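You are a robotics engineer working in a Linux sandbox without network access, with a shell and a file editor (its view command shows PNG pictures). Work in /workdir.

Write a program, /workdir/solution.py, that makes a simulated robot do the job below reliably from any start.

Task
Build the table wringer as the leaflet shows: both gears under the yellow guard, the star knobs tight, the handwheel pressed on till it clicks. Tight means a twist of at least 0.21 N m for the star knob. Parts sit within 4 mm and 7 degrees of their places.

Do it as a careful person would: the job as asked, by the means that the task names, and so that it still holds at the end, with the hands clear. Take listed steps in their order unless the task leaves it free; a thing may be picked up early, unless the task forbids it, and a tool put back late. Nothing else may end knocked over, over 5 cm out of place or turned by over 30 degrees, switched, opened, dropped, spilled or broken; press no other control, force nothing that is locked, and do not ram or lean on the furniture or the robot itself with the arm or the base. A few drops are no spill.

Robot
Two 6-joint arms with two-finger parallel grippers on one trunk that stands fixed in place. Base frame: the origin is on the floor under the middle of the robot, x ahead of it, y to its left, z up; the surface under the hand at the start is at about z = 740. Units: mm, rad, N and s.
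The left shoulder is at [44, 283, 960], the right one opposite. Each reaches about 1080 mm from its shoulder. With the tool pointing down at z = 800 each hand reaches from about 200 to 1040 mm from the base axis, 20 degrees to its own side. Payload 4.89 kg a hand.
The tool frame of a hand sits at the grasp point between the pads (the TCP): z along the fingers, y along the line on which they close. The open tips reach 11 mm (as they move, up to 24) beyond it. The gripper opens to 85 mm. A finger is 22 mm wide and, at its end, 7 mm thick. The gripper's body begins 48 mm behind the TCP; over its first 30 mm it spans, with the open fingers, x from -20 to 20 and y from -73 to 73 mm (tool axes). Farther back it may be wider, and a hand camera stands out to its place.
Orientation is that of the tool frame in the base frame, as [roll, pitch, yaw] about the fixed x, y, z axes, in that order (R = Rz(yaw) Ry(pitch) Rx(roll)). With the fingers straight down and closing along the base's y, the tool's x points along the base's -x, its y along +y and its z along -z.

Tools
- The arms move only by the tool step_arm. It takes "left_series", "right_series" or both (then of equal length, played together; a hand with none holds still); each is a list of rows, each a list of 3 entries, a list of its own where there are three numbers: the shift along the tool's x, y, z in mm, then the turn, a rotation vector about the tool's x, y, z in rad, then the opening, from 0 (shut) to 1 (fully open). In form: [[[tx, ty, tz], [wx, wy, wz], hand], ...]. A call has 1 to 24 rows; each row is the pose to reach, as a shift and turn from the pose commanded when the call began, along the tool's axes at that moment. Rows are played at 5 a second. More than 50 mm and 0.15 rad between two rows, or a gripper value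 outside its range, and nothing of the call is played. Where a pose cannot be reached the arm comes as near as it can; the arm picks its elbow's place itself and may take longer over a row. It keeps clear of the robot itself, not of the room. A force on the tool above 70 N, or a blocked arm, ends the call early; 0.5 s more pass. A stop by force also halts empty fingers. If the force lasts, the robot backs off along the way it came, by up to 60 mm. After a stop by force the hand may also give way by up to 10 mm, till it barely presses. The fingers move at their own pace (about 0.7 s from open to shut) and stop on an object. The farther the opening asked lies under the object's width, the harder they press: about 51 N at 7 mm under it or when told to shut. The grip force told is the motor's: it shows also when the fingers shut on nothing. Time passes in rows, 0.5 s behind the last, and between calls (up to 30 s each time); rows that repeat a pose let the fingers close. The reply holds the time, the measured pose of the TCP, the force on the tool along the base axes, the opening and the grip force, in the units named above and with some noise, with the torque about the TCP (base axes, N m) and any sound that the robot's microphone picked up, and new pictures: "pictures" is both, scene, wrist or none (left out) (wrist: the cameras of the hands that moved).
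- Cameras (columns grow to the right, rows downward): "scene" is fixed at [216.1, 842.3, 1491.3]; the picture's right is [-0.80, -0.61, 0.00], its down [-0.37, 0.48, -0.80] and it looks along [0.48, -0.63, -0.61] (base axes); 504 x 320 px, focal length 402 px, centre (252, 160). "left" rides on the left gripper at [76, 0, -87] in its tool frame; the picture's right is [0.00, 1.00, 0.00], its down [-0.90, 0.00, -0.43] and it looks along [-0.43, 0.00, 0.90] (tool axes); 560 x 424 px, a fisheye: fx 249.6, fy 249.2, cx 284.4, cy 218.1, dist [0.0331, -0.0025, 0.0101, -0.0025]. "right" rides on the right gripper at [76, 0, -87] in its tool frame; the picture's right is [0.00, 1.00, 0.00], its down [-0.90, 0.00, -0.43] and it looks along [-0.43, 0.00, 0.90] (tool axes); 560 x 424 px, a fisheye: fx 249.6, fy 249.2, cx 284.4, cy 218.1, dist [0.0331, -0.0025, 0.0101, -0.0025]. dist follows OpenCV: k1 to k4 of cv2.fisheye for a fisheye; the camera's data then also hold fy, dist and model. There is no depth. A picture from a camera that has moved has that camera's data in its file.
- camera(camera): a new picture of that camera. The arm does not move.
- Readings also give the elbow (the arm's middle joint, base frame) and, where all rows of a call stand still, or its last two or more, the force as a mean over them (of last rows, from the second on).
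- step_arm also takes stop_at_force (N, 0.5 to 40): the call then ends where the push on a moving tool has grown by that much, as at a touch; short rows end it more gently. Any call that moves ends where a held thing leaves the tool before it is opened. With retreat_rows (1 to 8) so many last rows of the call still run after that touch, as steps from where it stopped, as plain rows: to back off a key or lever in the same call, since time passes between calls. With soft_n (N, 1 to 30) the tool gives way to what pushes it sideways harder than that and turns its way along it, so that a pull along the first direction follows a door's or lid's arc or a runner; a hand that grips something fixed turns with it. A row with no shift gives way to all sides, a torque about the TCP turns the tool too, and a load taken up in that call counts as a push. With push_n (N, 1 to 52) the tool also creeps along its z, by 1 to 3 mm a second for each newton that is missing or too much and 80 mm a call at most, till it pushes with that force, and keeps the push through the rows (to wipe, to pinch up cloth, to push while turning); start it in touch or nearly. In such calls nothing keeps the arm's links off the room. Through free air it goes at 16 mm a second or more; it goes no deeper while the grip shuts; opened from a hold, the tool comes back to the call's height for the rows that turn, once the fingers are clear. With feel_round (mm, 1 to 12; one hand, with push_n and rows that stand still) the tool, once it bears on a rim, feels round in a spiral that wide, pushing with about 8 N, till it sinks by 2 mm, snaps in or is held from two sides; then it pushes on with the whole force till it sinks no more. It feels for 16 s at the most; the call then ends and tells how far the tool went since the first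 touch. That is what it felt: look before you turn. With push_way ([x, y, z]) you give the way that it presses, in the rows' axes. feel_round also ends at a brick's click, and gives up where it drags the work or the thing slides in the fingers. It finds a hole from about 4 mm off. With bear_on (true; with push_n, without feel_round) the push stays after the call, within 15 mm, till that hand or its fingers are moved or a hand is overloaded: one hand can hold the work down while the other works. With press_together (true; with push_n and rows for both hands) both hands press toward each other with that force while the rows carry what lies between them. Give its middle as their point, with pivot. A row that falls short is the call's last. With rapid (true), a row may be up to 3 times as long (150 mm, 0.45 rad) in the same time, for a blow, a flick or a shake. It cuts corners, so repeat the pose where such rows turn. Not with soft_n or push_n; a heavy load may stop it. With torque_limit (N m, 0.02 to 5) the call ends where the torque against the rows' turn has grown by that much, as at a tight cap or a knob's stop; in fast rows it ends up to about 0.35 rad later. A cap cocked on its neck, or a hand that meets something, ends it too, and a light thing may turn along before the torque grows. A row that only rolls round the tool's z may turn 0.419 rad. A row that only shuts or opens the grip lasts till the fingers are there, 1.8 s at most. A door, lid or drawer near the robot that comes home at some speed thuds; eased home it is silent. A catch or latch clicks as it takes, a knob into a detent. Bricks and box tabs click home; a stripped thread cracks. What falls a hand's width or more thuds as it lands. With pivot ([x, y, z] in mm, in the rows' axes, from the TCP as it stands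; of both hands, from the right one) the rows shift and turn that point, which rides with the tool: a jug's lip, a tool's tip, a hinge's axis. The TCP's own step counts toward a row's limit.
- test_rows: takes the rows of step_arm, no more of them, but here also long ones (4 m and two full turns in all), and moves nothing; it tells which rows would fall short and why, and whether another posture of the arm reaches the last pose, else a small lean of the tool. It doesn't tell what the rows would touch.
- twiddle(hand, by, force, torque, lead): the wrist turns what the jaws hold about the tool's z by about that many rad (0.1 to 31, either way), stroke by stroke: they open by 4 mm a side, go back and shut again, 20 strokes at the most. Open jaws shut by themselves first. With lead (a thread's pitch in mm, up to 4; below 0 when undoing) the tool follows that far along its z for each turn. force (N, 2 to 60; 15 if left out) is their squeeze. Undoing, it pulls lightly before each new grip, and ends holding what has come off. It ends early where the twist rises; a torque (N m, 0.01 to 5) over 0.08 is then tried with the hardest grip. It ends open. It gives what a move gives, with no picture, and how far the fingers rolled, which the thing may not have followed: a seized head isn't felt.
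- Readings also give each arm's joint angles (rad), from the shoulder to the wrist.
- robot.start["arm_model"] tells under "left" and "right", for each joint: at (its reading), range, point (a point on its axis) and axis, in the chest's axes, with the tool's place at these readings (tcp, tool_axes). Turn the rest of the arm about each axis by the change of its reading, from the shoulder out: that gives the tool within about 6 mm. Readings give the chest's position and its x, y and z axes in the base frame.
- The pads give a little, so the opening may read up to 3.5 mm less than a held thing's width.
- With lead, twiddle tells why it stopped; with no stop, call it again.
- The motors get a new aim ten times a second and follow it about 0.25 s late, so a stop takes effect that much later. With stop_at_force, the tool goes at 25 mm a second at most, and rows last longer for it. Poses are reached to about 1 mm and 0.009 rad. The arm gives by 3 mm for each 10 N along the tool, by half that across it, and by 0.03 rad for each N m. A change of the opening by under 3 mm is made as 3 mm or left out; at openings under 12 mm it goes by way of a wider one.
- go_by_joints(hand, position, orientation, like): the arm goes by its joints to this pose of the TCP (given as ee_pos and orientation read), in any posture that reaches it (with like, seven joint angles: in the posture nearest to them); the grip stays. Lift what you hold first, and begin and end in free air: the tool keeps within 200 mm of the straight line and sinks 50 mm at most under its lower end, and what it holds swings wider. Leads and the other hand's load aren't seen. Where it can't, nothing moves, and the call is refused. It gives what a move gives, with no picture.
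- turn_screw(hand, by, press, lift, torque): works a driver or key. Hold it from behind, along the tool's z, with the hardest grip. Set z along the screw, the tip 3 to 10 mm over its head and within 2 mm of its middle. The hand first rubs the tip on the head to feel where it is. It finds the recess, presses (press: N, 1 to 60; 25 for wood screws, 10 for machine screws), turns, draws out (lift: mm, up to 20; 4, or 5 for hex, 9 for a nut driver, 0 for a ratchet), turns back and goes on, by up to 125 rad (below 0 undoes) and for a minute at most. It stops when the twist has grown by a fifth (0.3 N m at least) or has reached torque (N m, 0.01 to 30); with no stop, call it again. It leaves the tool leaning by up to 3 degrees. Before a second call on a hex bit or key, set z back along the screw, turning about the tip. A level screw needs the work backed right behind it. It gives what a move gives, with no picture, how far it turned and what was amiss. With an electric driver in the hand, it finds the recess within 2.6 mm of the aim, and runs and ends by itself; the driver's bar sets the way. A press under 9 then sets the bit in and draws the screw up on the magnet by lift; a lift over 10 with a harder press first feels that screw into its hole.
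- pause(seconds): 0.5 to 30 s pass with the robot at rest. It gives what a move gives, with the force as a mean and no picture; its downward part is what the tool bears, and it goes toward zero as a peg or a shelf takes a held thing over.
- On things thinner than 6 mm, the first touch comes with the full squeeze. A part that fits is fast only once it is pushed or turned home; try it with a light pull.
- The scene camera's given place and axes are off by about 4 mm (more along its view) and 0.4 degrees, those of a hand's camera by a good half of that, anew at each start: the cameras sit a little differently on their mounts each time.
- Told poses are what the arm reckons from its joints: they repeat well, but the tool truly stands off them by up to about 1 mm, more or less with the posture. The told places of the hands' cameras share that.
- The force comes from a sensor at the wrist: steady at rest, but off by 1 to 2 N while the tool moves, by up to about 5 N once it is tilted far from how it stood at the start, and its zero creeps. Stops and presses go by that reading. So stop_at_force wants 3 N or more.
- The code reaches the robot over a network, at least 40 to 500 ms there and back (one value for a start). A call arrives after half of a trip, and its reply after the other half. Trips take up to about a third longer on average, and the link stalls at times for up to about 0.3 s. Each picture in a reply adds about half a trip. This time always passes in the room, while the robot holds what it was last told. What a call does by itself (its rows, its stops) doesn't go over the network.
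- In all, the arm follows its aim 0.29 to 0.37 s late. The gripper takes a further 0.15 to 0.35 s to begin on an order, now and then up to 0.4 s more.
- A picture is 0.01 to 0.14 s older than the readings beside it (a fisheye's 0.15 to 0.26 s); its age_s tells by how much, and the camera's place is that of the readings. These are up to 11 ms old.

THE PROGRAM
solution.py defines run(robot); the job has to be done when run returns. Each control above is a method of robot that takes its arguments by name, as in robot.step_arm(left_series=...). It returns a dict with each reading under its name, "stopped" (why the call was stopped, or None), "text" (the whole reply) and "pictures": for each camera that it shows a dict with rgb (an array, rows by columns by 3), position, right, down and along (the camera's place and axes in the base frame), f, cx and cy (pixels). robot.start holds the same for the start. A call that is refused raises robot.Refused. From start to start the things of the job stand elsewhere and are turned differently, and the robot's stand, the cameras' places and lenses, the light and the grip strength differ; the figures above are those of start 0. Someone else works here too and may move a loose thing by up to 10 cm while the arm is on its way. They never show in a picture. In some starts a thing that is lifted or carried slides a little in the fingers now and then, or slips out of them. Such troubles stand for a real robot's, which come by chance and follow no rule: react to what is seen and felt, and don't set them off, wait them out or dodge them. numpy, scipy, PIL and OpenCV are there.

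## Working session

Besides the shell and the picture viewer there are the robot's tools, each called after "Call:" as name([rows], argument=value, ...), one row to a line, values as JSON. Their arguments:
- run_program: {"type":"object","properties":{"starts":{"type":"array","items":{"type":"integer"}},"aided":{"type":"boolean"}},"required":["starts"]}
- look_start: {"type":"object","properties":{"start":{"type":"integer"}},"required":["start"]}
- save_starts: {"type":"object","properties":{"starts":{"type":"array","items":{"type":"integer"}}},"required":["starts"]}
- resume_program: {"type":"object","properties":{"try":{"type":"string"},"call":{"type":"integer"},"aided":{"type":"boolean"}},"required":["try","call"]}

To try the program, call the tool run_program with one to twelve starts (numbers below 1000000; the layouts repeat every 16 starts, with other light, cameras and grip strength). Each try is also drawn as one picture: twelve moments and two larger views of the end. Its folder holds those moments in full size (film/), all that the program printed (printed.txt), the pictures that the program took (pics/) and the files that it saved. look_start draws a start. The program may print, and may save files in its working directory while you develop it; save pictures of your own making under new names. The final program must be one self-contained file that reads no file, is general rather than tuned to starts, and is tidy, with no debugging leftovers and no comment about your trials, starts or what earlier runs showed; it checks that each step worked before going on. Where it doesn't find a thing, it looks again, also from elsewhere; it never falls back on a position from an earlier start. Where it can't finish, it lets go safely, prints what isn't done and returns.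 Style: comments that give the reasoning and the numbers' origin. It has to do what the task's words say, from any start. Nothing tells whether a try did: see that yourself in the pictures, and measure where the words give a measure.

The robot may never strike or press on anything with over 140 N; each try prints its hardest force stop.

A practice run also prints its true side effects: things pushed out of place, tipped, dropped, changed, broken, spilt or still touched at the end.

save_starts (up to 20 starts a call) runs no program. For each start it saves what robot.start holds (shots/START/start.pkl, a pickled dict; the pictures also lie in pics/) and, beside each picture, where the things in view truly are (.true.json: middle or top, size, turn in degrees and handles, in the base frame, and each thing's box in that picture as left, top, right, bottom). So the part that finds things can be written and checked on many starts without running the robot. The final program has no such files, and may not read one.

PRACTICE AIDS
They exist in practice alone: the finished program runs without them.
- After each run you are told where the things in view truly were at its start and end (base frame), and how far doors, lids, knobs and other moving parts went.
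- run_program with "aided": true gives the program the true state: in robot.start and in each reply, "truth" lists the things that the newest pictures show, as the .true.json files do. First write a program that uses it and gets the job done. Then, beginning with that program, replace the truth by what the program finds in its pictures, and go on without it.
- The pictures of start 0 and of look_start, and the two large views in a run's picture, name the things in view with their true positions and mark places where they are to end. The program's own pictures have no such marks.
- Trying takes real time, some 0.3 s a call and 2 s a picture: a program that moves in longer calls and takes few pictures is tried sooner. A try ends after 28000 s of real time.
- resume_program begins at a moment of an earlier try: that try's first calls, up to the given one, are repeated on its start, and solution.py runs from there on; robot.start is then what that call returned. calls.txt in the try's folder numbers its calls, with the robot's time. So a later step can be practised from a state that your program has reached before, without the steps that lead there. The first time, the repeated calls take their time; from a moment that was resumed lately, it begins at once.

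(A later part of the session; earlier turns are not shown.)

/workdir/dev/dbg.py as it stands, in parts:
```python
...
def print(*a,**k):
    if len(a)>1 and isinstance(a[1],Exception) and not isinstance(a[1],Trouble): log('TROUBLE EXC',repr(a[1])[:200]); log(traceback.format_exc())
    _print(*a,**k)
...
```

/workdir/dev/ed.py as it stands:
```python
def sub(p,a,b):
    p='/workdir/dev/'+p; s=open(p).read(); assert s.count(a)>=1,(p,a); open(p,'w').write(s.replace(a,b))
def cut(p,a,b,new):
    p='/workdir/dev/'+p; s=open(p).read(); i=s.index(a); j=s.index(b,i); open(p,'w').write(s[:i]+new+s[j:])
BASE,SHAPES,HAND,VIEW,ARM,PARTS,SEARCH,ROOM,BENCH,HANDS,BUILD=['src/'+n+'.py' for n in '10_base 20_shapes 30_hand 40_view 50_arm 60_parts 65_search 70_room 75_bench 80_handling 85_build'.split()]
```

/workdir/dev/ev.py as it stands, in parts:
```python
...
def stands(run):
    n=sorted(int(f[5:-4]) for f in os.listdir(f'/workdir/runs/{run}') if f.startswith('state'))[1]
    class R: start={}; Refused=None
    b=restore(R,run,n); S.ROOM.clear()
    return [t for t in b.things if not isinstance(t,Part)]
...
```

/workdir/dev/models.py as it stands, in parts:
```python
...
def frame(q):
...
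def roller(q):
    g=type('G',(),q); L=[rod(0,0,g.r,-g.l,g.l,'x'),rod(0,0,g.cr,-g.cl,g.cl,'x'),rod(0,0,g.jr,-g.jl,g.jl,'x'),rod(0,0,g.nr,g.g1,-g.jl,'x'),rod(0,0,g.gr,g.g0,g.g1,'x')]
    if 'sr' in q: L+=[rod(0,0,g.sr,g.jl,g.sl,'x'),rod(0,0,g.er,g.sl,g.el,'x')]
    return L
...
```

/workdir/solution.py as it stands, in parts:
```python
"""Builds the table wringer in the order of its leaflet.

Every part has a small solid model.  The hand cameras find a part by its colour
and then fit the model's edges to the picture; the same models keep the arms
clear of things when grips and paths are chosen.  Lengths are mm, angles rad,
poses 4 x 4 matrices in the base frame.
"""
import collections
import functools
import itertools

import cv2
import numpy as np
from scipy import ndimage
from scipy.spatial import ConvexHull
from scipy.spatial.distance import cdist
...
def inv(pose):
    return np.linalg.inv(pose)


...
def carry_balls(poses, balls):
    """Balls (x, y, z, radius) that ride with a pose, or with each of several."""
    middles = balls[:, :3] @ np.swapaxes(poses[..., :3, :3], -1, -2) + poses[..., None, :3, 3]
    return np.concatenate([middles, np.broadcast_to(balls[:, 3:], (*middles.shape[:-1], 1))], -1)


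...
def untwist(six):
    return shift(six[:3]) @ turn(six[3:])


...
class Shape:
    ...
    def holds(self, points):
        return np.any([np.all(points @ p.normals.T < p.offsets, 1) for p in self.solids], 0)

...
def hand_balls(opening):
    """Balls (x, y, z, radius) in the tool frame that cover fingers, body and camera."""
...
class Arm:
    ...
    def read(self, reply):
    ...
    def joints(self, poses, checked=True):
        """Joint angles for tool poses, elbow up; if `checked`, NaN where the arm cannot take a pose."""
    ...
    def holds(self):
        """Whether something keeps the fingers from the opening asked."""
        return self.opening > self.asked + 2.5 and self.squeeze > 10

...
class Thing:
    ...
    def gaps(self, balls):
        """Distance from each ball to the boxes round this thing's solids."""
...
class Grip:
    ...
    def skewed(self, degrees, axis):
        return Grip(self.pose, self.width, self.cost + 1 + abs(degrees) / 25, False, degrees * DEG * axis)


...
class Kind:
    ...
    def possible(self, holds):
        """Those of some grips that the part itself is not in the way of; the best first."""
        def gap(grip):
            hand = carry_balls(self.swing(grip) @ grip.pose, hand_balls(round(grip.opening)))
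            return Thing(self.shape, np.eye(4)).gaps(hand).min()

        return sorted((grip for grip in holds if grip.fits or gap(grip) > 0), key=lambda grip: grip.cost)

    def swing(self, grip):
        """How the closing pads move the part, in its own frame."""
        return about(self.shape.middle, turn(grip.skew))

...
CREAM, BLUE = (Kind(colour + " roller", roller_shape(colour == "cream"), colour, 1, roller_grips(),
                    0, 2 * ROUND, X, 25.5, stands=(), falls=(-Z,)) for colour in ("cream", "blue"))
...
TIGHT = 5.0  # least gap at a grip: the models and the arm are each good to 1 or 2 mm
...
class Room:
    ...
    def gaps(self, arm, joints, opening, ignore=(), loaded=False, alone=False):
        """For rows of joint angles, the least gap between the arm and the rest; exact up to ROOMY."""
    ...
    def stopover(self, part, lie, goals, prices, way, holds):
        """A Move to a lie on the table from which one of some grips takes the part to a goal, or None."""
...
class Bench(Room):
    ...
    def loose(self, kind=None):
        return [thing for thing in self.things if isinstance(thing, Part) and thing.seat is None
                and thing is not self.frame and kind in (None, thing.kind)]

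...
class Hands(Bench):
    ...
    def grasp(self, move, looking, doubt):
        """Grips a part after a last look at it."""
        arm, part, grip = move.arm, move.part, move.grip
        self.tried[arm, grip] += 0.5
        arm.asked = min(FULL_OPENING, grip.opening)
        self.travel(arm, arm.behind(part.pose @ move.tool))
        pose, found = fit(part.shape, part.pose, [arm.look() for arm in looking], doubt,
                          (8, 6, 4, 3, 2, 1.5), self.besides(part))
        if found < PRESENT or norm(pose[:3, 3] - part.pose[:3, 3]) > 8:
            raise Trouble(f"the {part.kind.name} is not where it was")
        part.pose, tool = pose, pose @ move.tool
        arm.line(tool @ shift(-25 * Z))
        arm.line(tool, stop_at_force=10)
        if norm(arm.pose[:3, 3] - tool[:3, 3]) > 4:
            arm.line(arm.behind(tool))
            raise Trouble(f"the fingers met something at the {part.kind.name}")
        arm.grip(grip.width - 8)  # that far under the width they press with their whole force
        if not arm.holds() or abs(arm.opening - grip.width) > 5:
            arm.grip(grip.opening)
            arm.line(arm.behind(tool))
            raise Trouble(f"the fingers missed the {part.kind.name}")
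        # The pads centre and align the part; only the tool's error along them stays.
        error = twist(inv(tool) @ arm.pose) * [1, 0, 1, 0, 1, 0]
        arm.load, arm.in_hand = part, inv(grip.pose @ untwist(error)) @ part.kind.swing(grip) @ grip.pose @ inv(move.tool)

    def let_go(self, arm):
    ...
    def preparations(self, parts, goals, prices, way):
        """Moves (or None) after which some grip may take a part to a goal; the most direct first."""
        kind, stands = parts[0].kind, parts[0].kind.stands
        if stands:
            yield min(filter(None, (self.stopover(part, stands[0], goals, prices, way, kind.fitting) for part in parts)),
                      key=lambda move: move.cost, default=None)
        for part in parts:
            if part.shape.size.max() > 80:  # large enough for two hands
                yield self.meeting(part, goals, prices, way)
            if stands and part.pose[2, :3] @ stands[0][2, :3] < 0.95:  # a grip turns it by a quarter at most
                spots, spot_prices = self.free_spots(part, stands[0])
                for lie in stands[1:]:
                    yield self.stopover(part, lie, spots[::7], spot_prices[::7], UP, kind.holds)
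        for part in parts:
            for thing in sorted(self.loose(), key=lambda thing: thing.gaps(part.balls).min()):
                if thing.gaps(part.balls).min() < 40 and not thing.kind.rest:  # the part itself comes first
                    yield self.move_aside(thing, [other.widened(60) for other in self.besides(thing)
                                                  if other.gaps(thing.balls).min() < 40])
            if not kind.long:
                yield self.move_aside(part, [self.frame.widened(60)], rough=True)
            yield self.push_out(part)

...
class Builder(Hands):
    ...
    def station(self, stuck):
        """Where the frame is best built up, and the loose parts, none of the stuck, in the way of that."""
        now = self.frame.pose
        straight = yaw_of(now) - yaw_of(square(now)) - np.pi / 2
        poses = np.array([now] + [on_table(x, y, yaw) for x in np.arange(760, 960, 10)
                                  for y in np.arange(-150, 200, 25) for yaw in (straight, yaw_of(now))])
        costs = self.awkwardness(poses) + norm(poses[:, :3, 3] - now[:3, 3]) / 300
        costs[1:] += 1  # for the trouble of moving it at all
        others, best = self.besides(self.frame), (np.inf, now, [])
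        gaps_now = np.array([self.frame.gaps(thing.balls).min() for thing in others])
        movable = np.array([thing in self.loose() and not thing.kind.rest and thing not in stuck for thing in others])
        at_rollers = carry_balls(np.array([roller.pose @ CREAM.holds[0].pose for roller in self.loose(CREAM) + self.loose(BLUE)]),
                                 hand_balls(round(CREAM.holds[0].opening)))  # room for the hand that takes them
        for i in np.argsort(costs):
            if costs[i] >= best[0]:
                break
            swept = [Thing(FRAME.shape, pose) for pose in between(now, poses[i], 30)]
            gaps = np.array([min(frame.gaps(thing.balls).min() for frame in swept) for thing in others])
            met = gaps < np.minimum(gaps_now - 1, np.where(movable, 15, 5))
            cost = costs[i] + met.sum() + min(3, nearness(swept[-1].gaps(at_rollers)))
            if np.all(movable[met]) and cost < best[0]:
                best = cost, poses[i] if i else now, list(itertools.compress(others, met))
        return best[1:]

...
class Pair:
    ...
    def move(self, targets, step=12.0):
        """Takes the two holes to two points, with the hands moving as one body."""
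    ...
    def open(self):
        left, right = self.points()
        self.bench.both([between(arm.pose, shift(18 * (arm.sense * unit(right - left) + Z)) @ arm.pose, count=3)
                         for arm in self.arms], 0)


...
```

```bash
cd /workdir/dev; cat > t.py <<'E'
import re,collections,ast
s=open('/workdir/solution.py').read(); t=ast.parse(s)
loads=collections.Counter(); stores={}
for n in ast.walk(t):
    if isinstance(n,ast.Name): (loads.update([n.id]) if isinstance(n.ctx,ast.Load) else stores.setdefault(n.id,n.lineno))
    elif isinstance(n,ast.Attribute): (loads.update([n.attr]) if isinstance(n.ctx,ast.Load) else stores.setdefault(n.attr,n.lineno))
    elif isinstance(n,(ast.FunctionDef,ast.ClassDef)): stores.setdefault(n.name,n.lineno)
print([(k,v) for k,v in stores.items() if not loads[k]])
for f in ast.walk(t):
    if isinstance(f,ast.FunctionDef):
        L={n.id for n in ast.walk(f) if isinstance(n,ast.Name) and isinstance(n.ctx,ast.Load)}
        S={n.id for n in ast.walk(f) if isinstance(n,ast.Name) and isinstance(n.ctx,ast.Store)}|{a.arg for a in f.args.args}
        if S-L-{'_','self'}: print(f.name,S-L-{'_','self'})
E
python t.py; cat src/60_parts.py src/70_room.py
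```

```text
[('run', 2657), ('_', 1028)]


# ---------------------------------------------------------------- the parts

PLAY = 11.0  # by so much the fingers open beyond a part's width
ROOMY = 25.0  # gap kept on the way from place to place


class Thing:
    """Something that stands in the room."""

    colour = "wood"  # that of the stands
    hints = ()  # poses at which to look first, while it is not sure where it is

    def __init__(self, shape, pose):
        self.shape, self.pose = shape, pose

    @property
    def middle(self):
        return carry(self.pose, self.shape.middle)

    @property
    def balls(self):
        return carry_balls(self.pose, self.shape.balls)

    def widened(self, margin):
        """A box round it, with a margin."""
        return Thing(Shape([box(*zip(self.shape.low - margin, self.shape.high + margin))], 100), self.pose)

    def gaps(self, balls):
        """Distance from each ball to the boxes round this thing's solids."""
        middles, radii = carry(inv(self.pose), balls[..., :3]), balls[..., 3]
        gaps = box_distance(middles, self.shape.low, self.shape.high) - radii
        near, boxes = gaps < ROOMY, self.shape.boxes
        gaps[near] = box_distance(middles[near][:, None], boxes[:, 0], boxes[:, 1]).min(1) - radii[near]
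        return gaps


class Part(Thing):
    def __init__(self, kind, pose):
        super().__init__(kind.shape, pose)
        self.kind, self.colour = kind, kind.colour
        self.laid_out = self.taken_from = pose  # where it stood by itself at first, and last
        self.seat = None  # its pose in the frame, once it is built in
        self.missed_at = []  # places where it was sought in vain


def box_distance(points, low, high):
    return norm(np.maximum(0, np.maximum(low - points, points - high)))


class Grip:
    """A way to hold a part: the tool's pose in the part's frame, and what speaks against it."""

    def __init__(self, pose, width=0.0, cost=0.0, fits=True, skew=0 * Z):
        self.pose, self.width, self.cost = pose, width, cost
        self.fits = fits  # whether the part can go into the frame like this
        self.skew = skew  # a rotation vector: by so much the closing pads turn the part about its middle
        self.opening = width + PLAY + width * np.sin(norm(skew))

    def moved(self, motion, cost):
        return Grip(motion @ self.pose, self.width, self.cost + cost, self.fits)

    def skewed(self, degrees, axis):
        return Grip(self.pose, self.width, self.cost + 1 + abs(degrees) / 25, False, degrees * DEG * axis)


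def astride(closing, middle, width, lean, past):
    """The two tool poses whose pads close on two parallel faces, with the tips `past` a point.

    They lean about the line on which the pads close, which leaves these flat on the faces.
    """
    along = carry(turn(lean * closing), -Z)
    poses = np.array([shift(middle + along * (past - tip_reach(width)))] * 2)
    poses[:, :3, :3] = [np.c_[np.cross(side * closing, along), side * closing, along] for side in BOTH]
    return poses


def grips(closing, middle, width, floor, leans=range(-60, 61, 10), cost=0.0, fits=True):
    """Grips from above; a lean adds up to 170 mm of reach.

    The tips go up to 11 mm past `middle`, but no corner of theirs below `floor`.
    """
    return [Grip(pose, width, cost + (lean / (45 * DEG)) ** 2, fits)
            for lean in np.array(leans) * DEG
            for pose in astride(closing, middle, width, lean,
                                min(11, (middle[2] - floor - 11 * abs(np.sin(lean))) / np.cos(lean)))]


def spare_grips(closing, middle, width, leans=range(-180, 180, 15)):
    """Grips from every side, deep and shallow, for a part that has fallen."""
    return [Grip(pose, width, 4 - past / 8, False) for lean in leans for past in (9, 4, -1)
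            for pose in astride(closing, middle, width, lean * DEG, past)]


def block_grips(height, floor):
    """A block goes in held by its flanges; the other grips only fetch it from awkward places."""
    middle, steep = (0, 0, height), [s * lean for s in BOTH for lean in (35, 42, 48, 54)]
    found = grips(X, middle, 24, floor) + grips(Y, middle, 35.4, 2.5, cost=0.5, fits=False)
    for closing, width in (X, 24), (Y, 35.4):
        found += spare_grips(closing, middle, width)
        found += [grip.skewed(skew, Z) for grip in grips(closing, middle, width, 2.5, steep)
                  for skew in (-25, -13, 13, 25)]
    return found


def plank_grips(size, height, floor, places, price):
    """Across a long part; the farther from its middle, the more it hangs."""
    width, thickness = size
    found = [grip for x in places for grip in grips(Y, (x, 0, height), width, floor, cost=abs(x) / price)]
    for x in (-50, 0, 50):  # after a fall also from below, or by its faces
        found += spare_grips(Y, (x, 0, height), width, range(-180, 180, 20))
        found += [grip.moved(shift(thickness / 2 * Z) @ turn(s * np.pi / 2 * X), 1) for s in BOTH
                  for grip in spare_grips(Y, (x, 0, width / 2 - 12), thickness, (-30, 0, 30))]
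    return found


def roller_grips():
    """Square to the axis, so that it cannot roll out; shallow where something lies beside it."""
    return ([grip for x in (0, -25, 25, -45, 45) for floor in (-9, -3)
             for grip in grips(Y, (x, 0, 0), 36, floor, [0], abs(x) / 20 + (floor + 9) / 2)]
            + [grip for x in (-55, 0, 55) for grip in spare_grips(Y, (x, 0, 0), 36, (-40, -20, 20, 40))
               if grip.cost < 4])


def guard_grips():
    return (grips(Y, (-2, 0, 77), 52, 55) + spare_grips(Y, (0, 0, 75), 52) + spare_grips(Y, (0, 0, 14), 52)
            + [grip for y in (-17, 17) for grip in grips(X, (0, y, 75), 24, 55, cost=1, fits=False)
               + spare_grips(X, (0, y, 75), 24)])


def knob_grips():
    """The less the hand leans, the truer it feels the twist."""
    middle = (0, 0, 12.5)
    return ([grip for lean in range(-30, 31, 10)
             for grip in grips(Y, middle, KNOB_WIDTH, 4, [lean], abs(lean) / 20)]
            + grips(Y, middle, KNOB_WIDTH, 4, fits=False) + spare_grips(Y, middle, KNOB_WIDTH))


def wheel_grips():
    """By the rim, best at the top as it is laid out; by the handle or the hub, if it has fallen flat."""
    found = [grip.moved(turn(angle * DEG * X), min(3, abs(angle) / 40)) for angle in range(-40, 221, 20)
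             for grip in grips(X, (0, 0, 36), 13.4, 25, [0])]
    for angle in np.arange(0, 180, 20) * DEG:
        found += [grip.moved(shift(28, 36, -2) @ turn(angle * X) @ turn(np.pi / 2 * Y), 3)
                  for grip in grips(Y, (0, 0, 0), 13, -14, range(-50, 51, 25), fits=False)]
        found += [grip.moved(turn(angle * X) @ turn(-np.pi / 2 * Y), 3)
                  for grip in grips(Y, (0, 0, 11), 25, 7.3, (-15, 0, 15), fits=False)]
    return found


class Kind:
    """What all parts of one sort share.

    `stands` and `falls` name directions of the part that may point down: with the first it can be
    put on the table, best of all with the very first; with the others it may happen to land.
    """

    def __init__(self, name, shape, colour, count, holds, level, order=1, axis=Z, rest=0.0,
                 stands=(-Z,), falls=()):
        self.name, self.shape, self.colour, self.count = name, shape, colour, count
        self.level = level  # height over its origin of the outline that shows best from above
        self.rest = rest  # height of its origin over the table as it is laid out
        self.body = np.vstack([prism.corners for prism in shape.solids if not prism.colour])
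        self.marks = [prism for prism in shape.solids if prism.colour in COLOURS]  # tell end from end
        self.colours = [colour] + [prism.colour for prism in self.marks]
        self.period = 2 * np.pi / (min(order, 6) if axis is Z else 1)  # of its look from above
        self.copies = np.array([turn(axis * 2 * np.pi * i / order) for i in range(order)])
        self.spins = axis * (order >= ROUND)  # the axis about which any turn is as good
        self.long = shape.size.max() > 150
        # Turned half round, most parts have nearly the same outline.
        self.twins = [about((self.body.min(0) + self.body.max(0)) / 2, turn(np.pi * axis))
                      for axis in (0 * X, X, Y, Z)]
        turns = [tilt(down, -Z) for down in (*stands, *falls)]
        self.lies = [shift(-shape.underside(pose) * Z) @ pose for pose in turns]
        self.stands = self.lies[:len(stands)]
        self.holds = self.possible(holds)
        self.fitting = [grip for grip in self.holds if grip.fits]

    def possible(self, holds):
        """Those of some grips that the part itself is not in the way of; the best first."""
        def gap(grip):
            hand = carry_balls(self.swing(grip) @ grip.pose, hand_balls(round(grip.opening)))
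            return Thing(self.shape, np.eye(4)).gaps(hand).min()

        return sorted((grip for grip in holds if grip.fits or gap(grip) > 0), key=lambda grip: grip.cost)

    def swing(self, grip):
        """How the closing pads move the part, in its own frame."""
        return about(self.shape.middle, turn(grip.skew))

    def rough(self):
        """Grips that are not square to the part, for a corner in which the hand has no other room."""
        return self.possible(grip.skewed(skew, axis) for grip in self.holds if 2.8 < grip.cost < 4 and not any(grip.skew)
                             for axis in grip.pose[:3, :3:2].T for skew in (-28, -14, 14, 28))


KNOB_WIDTH = 31.5  # as the fingers read it, however they meet the lobes
ROUND = 24  # a round part is tried in steps of 15 degrees
FRAME = Kind("frame", frame_shape(), "green", 1, [], 12)
REST = Kind("rollers' rest", ROLLER_REST, "wood", 1, [], 5, 2)
BRONZE = Kind("bronze block", bronze_shape(), "bronze", 2, block_grips(7, 2.5), 11, 2,
              stands=(-Z, X, Y, Z))
PAN = Kind("drip pan", pan_shape(), "steel", 1, plank_grips((56, 16), 10, 3, range(-60, 61, 20), 50), 12, 2,
           falls=(Y, Z))
CREAM, BLUE = (Kind(colour + " roller", roller_shape(colour == "cream"), colour, 1, roller_grips(),
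                    0, 2 * ROUND, X, 25.5, stands=(), falls=(-Z,)) for colour in ("cream", "blue"))
BLACK = Kind("black block", black_shape(), "black", 2, block_grips(14, 8.5), 15, 2, stands=(-Z, X, Y),
             falls=((9.5, 0, 8.1), (0, 9.5, 13.8), (8, 0, -5), (0, 8, -5.3), Z))  # on its pin or its legs
SPRING = Kind("spring", spring_shape(), "red", 2,
              grips(Y, (0, 0, 12), 17, 4) + spare_grips(Y, (0, 0, 11), 17), 12, ROUND, stands=(-Z, X),
              falls=(Z,))
SPRING.copies = np.vstack([SPRING.copies, SPRING.copies @ about(SPRING.shape.middle, turn(np.pi * X))])
GUARD = Kind("guard", guard_shape(), "yellow", 1, guard_grips(), 88, stands=(-Z, -X, X, Y, -Y), falls=(Z,))
BAR = Kind("top bar", plate_shape(250.5, 57.5, 12, [(s * POST_X, t * STUD_Y) for s in BOTH for t in BOTH]),
           "green", 1, plank_grips((57.5, 12), 7, 2.5, (0, -20, 20), 25), 10, 2, falls=(Y, Z))
KNOB = Kind("star knob", knob_shape(), "black", 2, knob_grips(), 14, ROUND,
            stands=(-Z, X, Z), falls=((6.5, 0, -7.5),))
KNOB.twins = [twin @ turn(i * 15 * DEG * Z) for twin in KNOB.twins[:2] for i in range(4)]
BOARD = Kind("feed board", plate_shape(200, 58, 8, [(s * LEG_X, 0) for s in BOTH]), "wood", 2,
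             plank_grips((58, 8), 4, -0.5, (0,), 1) + grips(Y, (0, 0, 4), 58, 1, cost=1), 7, 2, rest=12.0,
             falls=(Y, Z))
WHEEL = Kind("handwheel", wheel_shape(), "red", 1, wheel_grips(), 0, rest=53.0,
             stands=(-X,), falls=[(87, -34, 0)] + [carry(turn(i * 30 * DEG * X), Z) for i in range(12)])
WHEEL.twins = [turn(np.pi * side * Z) @ turn(i * 20 * DEG * X) for side in (0, 1) for i in range(18)]

# ---------------------------------------------------------------- paths and grips

TIGHT = 5.0  # least gap at a grip: the models and the arm are each good to 1 or 2 mm
LIFT = 40.0  # takes a part out of its stand and over its low neighbours

# Taking a part somewhere: `tool` is the tool's pose in the part's frame, `goal` the part's new pose.
# From a goal in the air, the other arm makes the `onward` Move.  Without a `grip`, the part is pushed.
Move = collections.namedtuple("Move", "cost part arm grip tool goal onward", defaults=(None, None))


def way_through(*offsets):
    """The shifts, some 20 mm apart, along straight lines from a place through offsets from it."""
    corners = [np.eye(4)] + [shift(offset) for offset in offsets]
    return np.vstack([corners[:1]] + [between(a, b) for a, b in zip(corners, corners[1:])])


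UP = way_through(LIFT * Z)


class Room:
    """The two arms and what stands on the table; plans moves that touch nothing."""

    def __init__(self, robot):
        self.robot = robot
        self.arms = self.left, self.right = Arm(robot, "left"), Arm(robot, "right")
        self.things = []
        self.tried = collections.Counter()  # a price on the grips and pushes of a step's earlier tries
        self.area = None  # least and greatest x and y at which things were found on the table

    def other(self, arm):
        return self.right if arm is self.left else self.left

    def gaps(self, arm, joints, opening, ignore=(), loaded=False, alone=False):
        """For rows of joint angles, the least gap between the arm and the rest; exact up to ROOMY."""
        balls = arm.balls(joints, opening, loaded)
        gaps = balls[..., 2] - balls[..., 3] - TABLE + 2
        things = [thing for thing in self.things if thing is not arm.load and thing not in ignore]
        distances = cdist(np.reshape([thing.middle for thing in things], (-1, 3)), balls[..., :3].reshape(-1, 3))
        for thing, distance in zip(things, distances):
            near = distance.reshape(gaps.shape) < balls[..., 3] + thing.shape.radius + ROOMY
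            if near.any():
                gaps[near] = np.minimum(gaps[near], thing.gaps(balls[near]))
        gaps += 3 * (balls[..., 3] < 6.5)  # the pads' place is known best, and they have to come near
        if not alone:
            other = self.other(arm)
            theirs = other.balls(other.joints(other.pose[None], checked=False), other.opening)[0]
            return np.minimum(gaps.min(1), apart(balls, theirs[theirs[:, 3] > 7]) - 15)
        return gaps.min(1)

    def route(self, arm, goal):
        """Tool poses along a free way to the goal, or None.

        The joints move evenly, so the wrist never winds up.  Where something is in the way,
        the hand first backs off along its fingers or straight up, or the arm lifts from the
        shoulder, which raises the hand without turning it.
        """
        tools = np.array([arm.pose, goal])
        ends = np.array([arm.joints(arm.pose, checked=False), arm.joints(goal)])
        opening = max(arm.opening, arm.asked)
        if np.isnan(ends).any():
            return None
        end_gaps = self.gaps(arm, ends, opening, loaded=True)
        lever = np.array([900, 900, 650, 350, 300, 120])  # mm of travel for a radian of each joint
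< truncated lines 292-308 >
...  if free(joints[[kept[-1], i]], share)), kept[-1] + 1))
            return through(joints[kept])

        @functools.cache
        def outlet(end, share, back, up, lift):
            backed = arm.joints(shift(up * Z) @ tools[end] @ shift(-back * Z)) if back or up else ends[end]
            corners = [ends[end], backed, backed - lift / 900 * np.array([0, 1, 0, 1, 0, 0])]
            return corners if not np.isnan(backed).any() and free(corners, share) else None

        detours = [(back, up, lift) for back, up in ((0, 0), (60, 0), (0, 70), (120, 0), (0, 140))
                   for lift in (0, 45, 90, 150, 230, 340)]
        for share in 1, 0.4:  # a narrower way is better than none
            for first, last in sorted(itertools.product(detours, repeat=2), key=np.sum):
                out, home = outlet(0, share, *first), outlet(1, share, *last)
                if out and home and free([out[-1], home[-1]], share):
                    joints = through(out + home[::-1])
                    if arm.load and len(joints) > 8:  # a load goes no higher than it has to
                        joints = np.vstack([taut(taut(joints[:-4], share)[::-1], share)[::-1], joints[-4:]])
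                    poses = arm.skeleton(joints)[0]
                    return thinned(np.vstack([poses[:-1], [goal]]), 35 if arm.load else 45)
        return None

    def travel(self, arm, goal):
        way = self.route(arm, goal)
        if way is None:
            raise Trouble(f"no free way for the {arm.side} arm")
        if not arm.play(way):
            raise Trouble(f"the {arm.side} arm was stopped on its way: {arm.stopped}")

    def both(self, ways, opening, **options):
        for arm in self.arms:
            arm.asked = opening
        return play_together(self.arms, ways, **options)

    def park(self, arm):
        """High up at its own side an arm is out of the other's way."""
        goal = shift(520, -arm.sense * 500, TABLE + 300) @ DOWN
        if norm(arm.pose[:3, 3] - goal[:3, 3]) > 30:
            self.travel(arm, goal)

    def crowding(self, arm, tool, grip, way, ignore):
        """Cost of gripping or letting go at a pose: loaded along a way from it, empty behind it."""
        loaded, empty = arm.joints(way @ tool), arm.joints(np.linspace(tool, arm.behind(tool), 5))
        if not np.all(np.vstack([loaded, empty])[:, 2] > 0.2):  # a nearly straight elbow, or NaN
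            return np.inf
        cost = nearness(self.gaps(arm, empty, grip.opening, ignore, alone=True))
        return max(cost, nearness(self.gaps(arm, loaded, grip.width, ignore, alone=True)) if cost < np.inf else 0)

    def access(self, arm, part, grip, poses, prices, way, limit=np.inf):
        """Of several poses of a part, the one that suits a grip best: its cost and the pose.

        `way` holds the motions, in the room, that the part makes from there: one row for
        all poses, or one for each.
        """
        tools = poses @ grip.pose
        ways = np.broadcast_to(way.reshape(len(way), -1, 4, 4), (len(way), len(poses), 4, 4))
        costs = effort(arm, ways @ tools) + prices
        best = np.inf, None
        likeliest = np.argsort(costs)[:min(48, np.sum(costs < limit))]  # gaps take long to work out
        if len(likeliest):
            likeliest = likeliest[self.gaps(arm, arm.joints(tools[likeliest]), grip.opening, [part], alone=True) >= TIGHT]
        for i in likeliest:
            if costs[i] >= min(best[0], limit):
                break
            cost = costs[i] + self.crowding(arm, tools[i], grip, ways[:, i], [part])
            if cost < best[0]:
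                best = cost, poses[i]
        return best

    def lift(self, part):
        """How far a part is raised before it is carried off: till nothing stands close beside it."""
        for height in LIFT * np.arange(1, 6):
            balls = part.balls + [0, 0, height, 0]
            if all(thing is part or thing.gaps(balls).min() > 0 for thing in self.things):
                break
        return height

    def choose(self, parts, goals, prices, way, holds):
        """The best Move that takes one of the parts to one of the goals in one of some grips, or None."""
        best, ups = None, [way_through(self.lift(part) * Z) for part in parts]
        for grip, arm, (part, up) in itertools.product(holds, self.arms, zip(parts, ups)):
            cost, swing = grip.cost + self.tried[arm, grip], part.kind.swing(grip)
            limit = (best.cost if best else np.inf) - cost
            if limit <= 0:
                continue
            taking, start = self.access(arm, part, grip, part.pose @ part.kind.copies @ swing, 0, up, limit)
            if taking < limit:
                leaving, goal = self.access(arm, part, grip, goals, prices, way, limit - taking)
                if taking + leaving < limit:
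                    best = Move(cost + taking + leaving, part, arm, grip,
                                inv(part.pose) @ start @ grip.pose, goal @ swing @ inv(start) @ part.pose)
        return best

    def free_spots(self, part, lie, keep_out=()):
        """Poses on the table where a part has room round it, and a price for how little."""
        # The table is known to be there, and clear, only among the things found on it.
        (near, right), (far, left) = self.area
        spots = np.array([on_table(x, y, yaw) for x in np.arange(near + 15, far, 30)
                          for y in np.arange(right + 15, left, 30) for yaw in np.arange(24) * 15 * DEG])
        foot = carry_balls(lie, part.shape.balls)
        balls = carry_balls(spots, foot[foot[:, 2] < 20] + [0, 0, 0, 5])
        gaps = ROOMY * np.all((balls[..., :2] > self.area[0]) & (balls[..., :2] < self.area[1]), (1, 2))
        for thing in [*self.things, *keep_out]:
            if thing is not part:
                gaps[gaps > 0] = np.minimum(gaps[gaps > 0], thing.gaps(balls[gaps > 0]).min(1))
        prices = 2 * (1 - gaps / ROOMY) + norm(spots[:, :3, 3] - part.pose[:3, 3]) / 500
        return spots[gaps > 0] @ lie, prices[gaps > 0]

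    def stopover(self, part, lie, goals, prices, way, holds):
        """A Move to a lie on the table from which one of some grips takes the part to a goal, or None."""
        spots, spot_prices = self.free_spots(part, lie)
        onward = np.full(len(spots), np.inf)
        for grip, arm in itertools.product(holds, self.arms):
            if (grip.cost < onward.min(initial=np.inf) + 2
                    and lie[2, :3] @ grip.pose[:3, 2] < -0.45):  # the hand comes from above
                leaving, _ = self.access(arm, part, grip, goals, prices, way)
                onward = np.minimum(onward, grip.cost + leaving + effort(arm, spots[None] @ grip.pose))
        for _ in range(8):  # so far only the reach was weighed, not the room for the next grip
            move = self.choose([part], spots, onward + spot_prices, UP, part.kind.holds)
            if not move:
                break
            now, part.pose = part.pose, move.goal
            suits, part.pose = self.choose([part], goals, prices, way, holds), now
            if suits:
                return move
            onward[norm(spots[:, :3, 3] - move.goal[:3, 3]) < 35] = np.inf
        return None

    def meeting(self, part, goals, prices, way):
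        """A Move into the air, where the other hand takes a part over for a goal; or None."""
        kind, up, givers, takers = part.kind, way_through(self.lift(part) * Z), [], []
        for grip, arm in itertools.product(kind.holds, self.arms):
            price = grip.cost + self.tried[arm, grip]
            cost, start = self.access(arm, part, grip, part.pose @ kind.copies, price, up)
            if cost < np.inf:
                givers.append(Move(cost, part, arm, grip, inv(part.pose) @ start @ grip.pose))
            cost, goal = self.access(arm, part, grip, goals, prices + price, way) if grip.fits else (np.inf, None)
            if cost < np.inf:
                takers += [Move(cost, part, arm, grip, copy @ grip.pose, goal @ inv(copy))
                           for copy in kind.copies[::1 + len(kind.copies) // 10]]
        places = np.array([shift(x, y, TABLE + height) for x in (730, 830) for y in (-300, 0, 300)
                           for height in (150, 220, 290)])
        turns = np.array([turn(vector) for vector in Rotation.random(300, 0).as_rotvec()])
        spots = (places[:, None] @ turns @ shift(-kind.shape.middle)).reshape(-1, 4, 4)
        balls = carry_balls(spots, kind.shape.balls)
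        spots = spots[np.min([thing.gaps(balls).min(1) for thing in self.things if thing is not part], 0) > ROOMY]
        back, found = np.array([shift(-far * Z) for far in (0, 35, 70)]), []  # both hands pass these

        def hand(move):
            return carry_balls(move.tool @ back, hand_balls(round(move.grip.opening)))

        for giver, taker in sorted(itertools.product(givers, takers), key=lambda pair: pair[0].cost + pair[1].cost):
            pair = giver, taker
            if giver.arm is taker.arm or min(apart(hand(a), hand(b)[0]).min() for a, b in (pair, pair[::-1])) < 10:
                continue
            costs = (sum(effort(move.arm, spots @ move.tool @ back[:, None]) + move.cost for move in pair)
                     + (spots[:, 2, 3] - TABLE) / 100)
            for i in np.argsort(costs)[:np.isfinite(costs).sum()][:15]:
                joints = [move.arm.joints(spots[i] @ move.tool @ back) for move in pair]
                ours, theirs = (move.arm.balls(rows, move.grip.opening) for move, rows in zip(pair, joints))
                if (apart(ours[:1], theirs[0][theirs[0][:, 3] > 30]) > ROOMY
                        and apart(theirs, ours[0][ours[0][:, 3] > 30]).min() > ROOMY
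                        and all(self.gaps(move.arm, rows, move.grip.opening, [part], alone=True).min() > ROOMY
                                for move, rows in zip(pair, joints))):
                    found.append(giver._replace(cost=costs[i], goal=spots[i], onward=taker))
                    break
            if len(found) == 25:
                break
        return min(found, key=lambda move: move.cost, default=None)

    def move_aside(self, part, keep_out, rough=False):
        """A Move that takes a part to any spot clear of some things, or None."""
        for lie in part.kind.stands:
            if lie[2, 2] > part.pose[2, 2] - 0.5:  # no farther from upright than it is
                move = self.choose([part], *self.free_spots(part, lie, keep_out), UP,
                                   part.kind.rough if rough else part.kind.holds)
                if move:
                    return move
        return None

    def openness(self, part, pose):
        """The share of its grips from above for which there is room and reach, with a part at a pose."""
        holds, free = [grip for grip in part.kind.holds if not any(grip.skew)], []
        for arm, width in itertools.product(self.arms, {grip.width for grip in holds}):
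            tools = np.vstack([pose @ part.kind.copies @ grip.pose for grip in holds if grip.width == width])
            tools = tools[tools[:, 2, 2] < -0.45]
            tools = tools[::1 + len(tools) // 100]
            reached = arm.strain(tools) < np.inf
            gaps = self.gaps(arm, arm.joints(tools[reached]), width + PLAY, [part], alone=True)
            free += [*(gaps > TIGHT), *reached[~reached]]
        return np.mean(free)

    def push_out(self, part):
        """A Move in which shut fingertips push a part to where a hand gets at it better; or None."""
        near = [thing for thing in self.things if thing is not part and thing.gaps(part.balls).min() < 200]
        points, least = carry(part.pose, part.shape.points), min(0, clearance(part.shape, part.pose, near)) - 1
        goals = []
        for way in plane_axes(np.arange(16) * np.pi / 8)[0]:
            for far in range(15, 200, 15):
                goal, middle = shift(far * way) @ part.pose, part.middle + far * way
                if (clearance(part.shape, goal, near) < least
                        or box_distance(middle[:2], *self.area) > box_distance(part.middle[:2], *self.area)):
                    break
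                if far % 45 == 15:  # if no place is any good yet, it goes toward the open and toward the robot
                    room = min([100] + [thing.gaps(np.array([[*middle, 0]]))[0] for thing in near])
                    cost = (middle[0] - 2 * room - far / 2) / 3000 - self.openness(part, goal) * (1 - far / 400)
                    goals.append((cost + self.tried[tuple(way)], way, far))
        hands = np.array([turn(lean * DEG * axis) @ turn(roll * DEG * Z) @ DOWN @ shift(-Z * (tip_reach(0) - 6))
                          for lean in (0, 20, 40) for axis in plane_axes(np.arange(8 if lean else 1) * np.pi / 4)[0]
                          for roll in range(0, 360, 30)])
        balls = carry_balls(hands, hand_balls(0))
        hands[:, 2, 3] += points[:, 2].min() + 4 - (balls[..., 2] - balls[..., 3]).min(1)  # just off the ground
        for cost, way, far in sorted(goals, key=lambda goal: goal[0]):
            ahead, aside = ((points - part.middle) @ np.c_[way, np.cross(Z, way)]).T
            start = (part.middle + (ahead[np.abs(aside) < 15].min() - 18) * way) * [1, 1, 0]
            tools = np.vstack([shift(start + np.cross(Z, way) * off) @ hands for off in (0, -7, 7)])
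            prices = np.repeat([0, 1, 1], len(hands)) + np.where(
                part.gaps(carry_balls(tools, hand_balls(0))).min(1) > 2, 0, np.inf)
            for arm in self.arms:
                _, tool = self.access(arm, part, Grip(np.eye(4)), tools, prices, way_through((far + 6) * way))
                if tool is not None:
                    self.tried[tuple(way)] += 0.03
                    return Move(cost, part, arm, None, inv(part.pose) @ tool, shift(far * way) @ part.pose)
        return None


def effort(arm, tools):
    """How hard it is for an arm to pass through tool poses (first index); upright is easiest."""
    strain = arm.strain(tools)
    return (strain.mean(0) + strain.max(0)) / 2 + (1 + tools[0, ..., 2, 2]) / 2


def apart(balls, others):
    """The least gap between some balls, or each row of balls, and other balls."""
    return np.min([(norm(balls[..., :3] - ball[:3]) - balls[..., 3] - ball[3]).min(-1) for ball in others], 0)


def nearness(gaps):
    """The cost of coming so near to things."""
    return np.inf if gaps.min() < TIGHT else 4 * max(0, 1 - gaps.min() / 15) ** 2


def thinned(poses, step):
    """As few of the poses as keep the rows within step_arm's limits (50 mm, 0.15 rad)."""
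    kept, last = [], poses[0]
    for pose, following in zip(poses, poses[1:]):
        way = twist(inv(last) @ following)
        if norm(way[:3]) > step or norm(way[3:]) > 0.135:
            kept += list(between(last, pose, step, 0.135))
            last = pose
    return np.array(kept + list(between(last, poses[-1], step, 0.135)))
```

```bash
cd /workdir/dev; cat > e.py <<'E'
from ed import *
cut(BASE,'"""Builds the table','import collections','''"""Builds the table wringer in the order of its leaflet.

That order is: bronze blocks, drip pan, cream roller, blue roller, black blocks,
springs, guard, top bar, star knobs, feed boards, handwheel.

Every part has a small solid model.  The hand cameras find a part by its colour
and then fit the model's edges to the picture; the same models keep the arms
clear of things when grips and paths are chosen.  Each step is checked by the
grip, the wrist's force and a picture; a part that fell or was moved is sought
again.

Lengths are mm, angles rad, poses 4 x 4 matrices in the base frame.  Costs and
prices only rank choices: about 1 for a poor one, infinity for an impossible one.
"""
''')
sub(PARTS,'''        return self.possible(grip.skewed(skew, axis) for grip in self.holds if 2.8 < grip.cost < 4 and not any(grip.skew)
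''','''        return self.possible(grip.skewed(skew, axis)
                             for grip in self.holds if 2.8 < grip.cost < 4 and not any(grip.skew)
''')
sub(ROOM,'''            likeliest = likeliest[self.gaps(arm, arm.joints(tools[likeliest]), grip.opening, [part], alone=True) >= TIGHT]
''','''            gaps = self.gaps(arm, arm.joints(tools[likeliest]), grip.opening, [part], alone=True)
            likeliest = likeliest[gaps >= TIGHT]
''')
sub(HANDS,'''        arm.load, arm.in_hand = part, inv(grip.pose @ untwist(error)) @ part.kind.swing(grip) @ grip.pose @ inv(move.tool)
''','''        arm.load = part
        arm.in_hand = inv(grip.pose @ untwist(error)) @ part.kind.swing(grip) @ grip.pose @ inv(move.tool)
''')
sub(HANDS,'''            yield min(filter(None, (self.stopover(part, stands[0], goals, prices, way, kind.fitting) for part in parts)),
                      key=lambda move: move.cost, default=None)
''','''            moves = [self.stopover(part, stands[0], goals, prices, way, kind.fitting) for part in parts]
            yield min(filter(None, moves), key=lambda move: move.cost, default=None)
''')
sub(BUILD,'''        at_rollers = carry_balls(np.array([roller.pose @ CREAM.holds[0].pose for roller in self.loose(CREAM) + self.loose(BLUE)]),
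                                 hand_balls(round(CREAM.holds[0].opening)))  # room for the hand that takes them
''','''        rollers, grip = self.loose(CREAM) + self.loose(BLUE), CREAM.holds[0]
        at_rollers = carry_balls(np.array([roller.pose @ grip.pose for roller in rollers]),
                                 hand_balls(round(grip.opening)))  # room for the hand that takes them
''')
s=open('/workdir/dev/'+ROOM).read()
if not s.startswith('\n\n'): open('/workdir/dev/'+ROOM,'w').write('\n'+s)
E
python e.py; ./build.sh; awk 'length>120{print FILENAME":"FNR": "length}' src/*.py; grep -n -B3 "^# -----" ../solution.py | awk -F'[-:]' '{print}' | cut -c1-60 | tr '\n' '|' | cut -c1-1800; echo; grep -ho '#.*\|""".*' src/40_view.py src/65_search.py | cut -c1-125
```

```text
2676 ../solution.py
32-    """A step did not work; it may be tried again."""|33-|34-|35:# -------------------------------------------------------|--|109-DOWN = turn(np.pi * Y)  # the tool pointing down, its ca|110-|111-|112:# ------------------------------------------------------|--|336-WHEEL_REST = Shape([box(span(28), span(50), (0, 24))])|337-|338-|339:# ------------------------------------------------------|--|379-    return np.unique(np.array(balls, float), axis=0)|380-|381-|382:# ------------------------------------------------------|--|608-    return pose, found|609-|610-|611:# ------------------------------------------------------|--|767-|768-|769-|770:# ------------------------------------------------------|--|994-WHEEL.twins = [turn(np.pi * side * Z) @ turn(i * 20 * DE|995-|996-|997:# ------------------------------------------------------|--|1304-    return guesses|1305-|1306-|1307:# -----------------------------------------------------|--|1638-|1639-|1640-|1641:# -----------------------------------------------------|--|1890-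    return Thing(shape, on_table(x, y, yaw_of(parts[0].|1891-|1892-|1893:# -----------------------------------------------------|--|2054-            self.park(arm)|2055-|2056-|2057:# -----------------------------------------------------|

# ---------------------------------------------------------------- pictures
# Ranges of hue (degrees), saturation and brightness, as the parts look beside the grey table.
"""One picture of a hand's fisheye camera, with what is needed to measure in it."""
# the lens ends well before
"""Mask of the pixels that show the room: inside the lens circle and off the fingers."""
"""Hue, saturation and brightness of each pixel, taking the table round it as white."""
# lamps and lens shade the table smoothly
# most of what lies there is bare table
# so that red is one range
"""Mask of the pixels of a colour.  Steel mirrors the table; its rims show as thin lines."""
# shaded green or wood is as dark, but tinted; the glints on black are bluish
"""Mask of the pixels that things take up, or their solids of one colour, with a margin."""
# The lens bends long edges, so points along them go into the hull too.
"""Mask of the pixels within a margin of the things' visible edges."""
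"""Offset along each normal of the likeliest edge within reach, and its contrast."""
# A change of hue counts more than one of brightness, which shadows make too.
"""Points on a level plane over the part of the table that the arms can reach."""
"""The image's values at an array of pixel places; zero outside it."""
"""Indices of a shape's edge points that a view shows; screens are things that may hide them."""
# shadows blur a foot's edge
"""For edge points: place, pixels to the picture's edge, weight, and pixels per mm of shift."""
# Faint edges count less, and so do points that crowd into the same pixel.
"""Moves a shape till its edges lie on those of the pictures.
"""
# from the robot's description
# least squares, with less and less say for edges that do not fit
# ---------------------------------------------------------------- finding parts
# of the map from above; about two pixels
# roughly, to the leaflet
# how far off a part may be that stands on the table
"""A kernel for the map from above: positive on a shape's cut at a level, negative round it."""
# for blur
"""Where the views show patches of a kind's colour and outline: for each, poses to try."""
# near views are sharper and steeper
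# a long patch tells the heading but for a half turn, and its ends poorly
"""Fits a kind's edges from several first guesses; gives the best pose and the share found."""
# it is sought before the cameras are calibrated, so they disagree
"""Mask of the pixels of a colour that no known thing accounts for."""
# the ranges overlap
"""Clouds of points where the views agree on an unexplained part's colour; near some places first."""
# of the points on one sight line, the lowest is likeliest
"""A function that rates the result of a fit from 0 to 1, by edges and by colour alike.
"""
"""Planes (outward normal, offset) through the eye that touch a part's patch of colour."""
# square to the line of sight
"""Poses, of any orientation, in which a part just fills its patches of colour."""
# where the part is hidden, its patch ends too early
# the 24 best that differ by over 30 degrees
# the fit of the edges does the rest
"""Per pixel, a quadratic form that is 1 along a sharp edge of no known thing and -1 across it."""
# takes out shading and shadows
"""Poses near a place in which a long part's edges run along unexplained edges in the pictures.
"""
# the same forms, for directions in the room
# Many poses are tried at random; the best are shaken about, ever more gently, in an ever sharper field.
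# the best that differ
"""The pan's pose or that turned over: only its open side shows the edges of its floor."""
"""Heights of the table and of the tops of known things under a point."""
"""The gap between a shape and what is nearest to it; below 0 as far as it reaches into that."""
"""Fits a part that may lie anyhow; gives the best pose and its merit."""
# nothing floats, and nothing lies in something else
# of two poses that fit as well, the one that explains more edges is right
# most likely it rests on one of its sides
# their two faces are alike
"""Poses to try for a part that may lie anyhow near a place."""
```

```bash
cd /workdir/dev; cp -r src src_v048; grep -n "truth\|pickle\|open(\|log(" ../solution.py; md5sum ../solution.py
```

```text
452:        logs = np.log(sample(self.smooth, pixels) + 1)
472:            bright, patch = np.log(self.tones[..., 2] + 0.05), np.ones((5, 5), np.uint8)
1172:    logs = np.log(view.smooth + 30)
2491:            pair.open()
2600:        excess = norm(np.subtract(*self.points())) - 2 * LEG_X  # of the fingertips' model over the truth
2663:    def open(self):
dfeefc2879d077ddd70c4270d24b9092  ../solution.py
```

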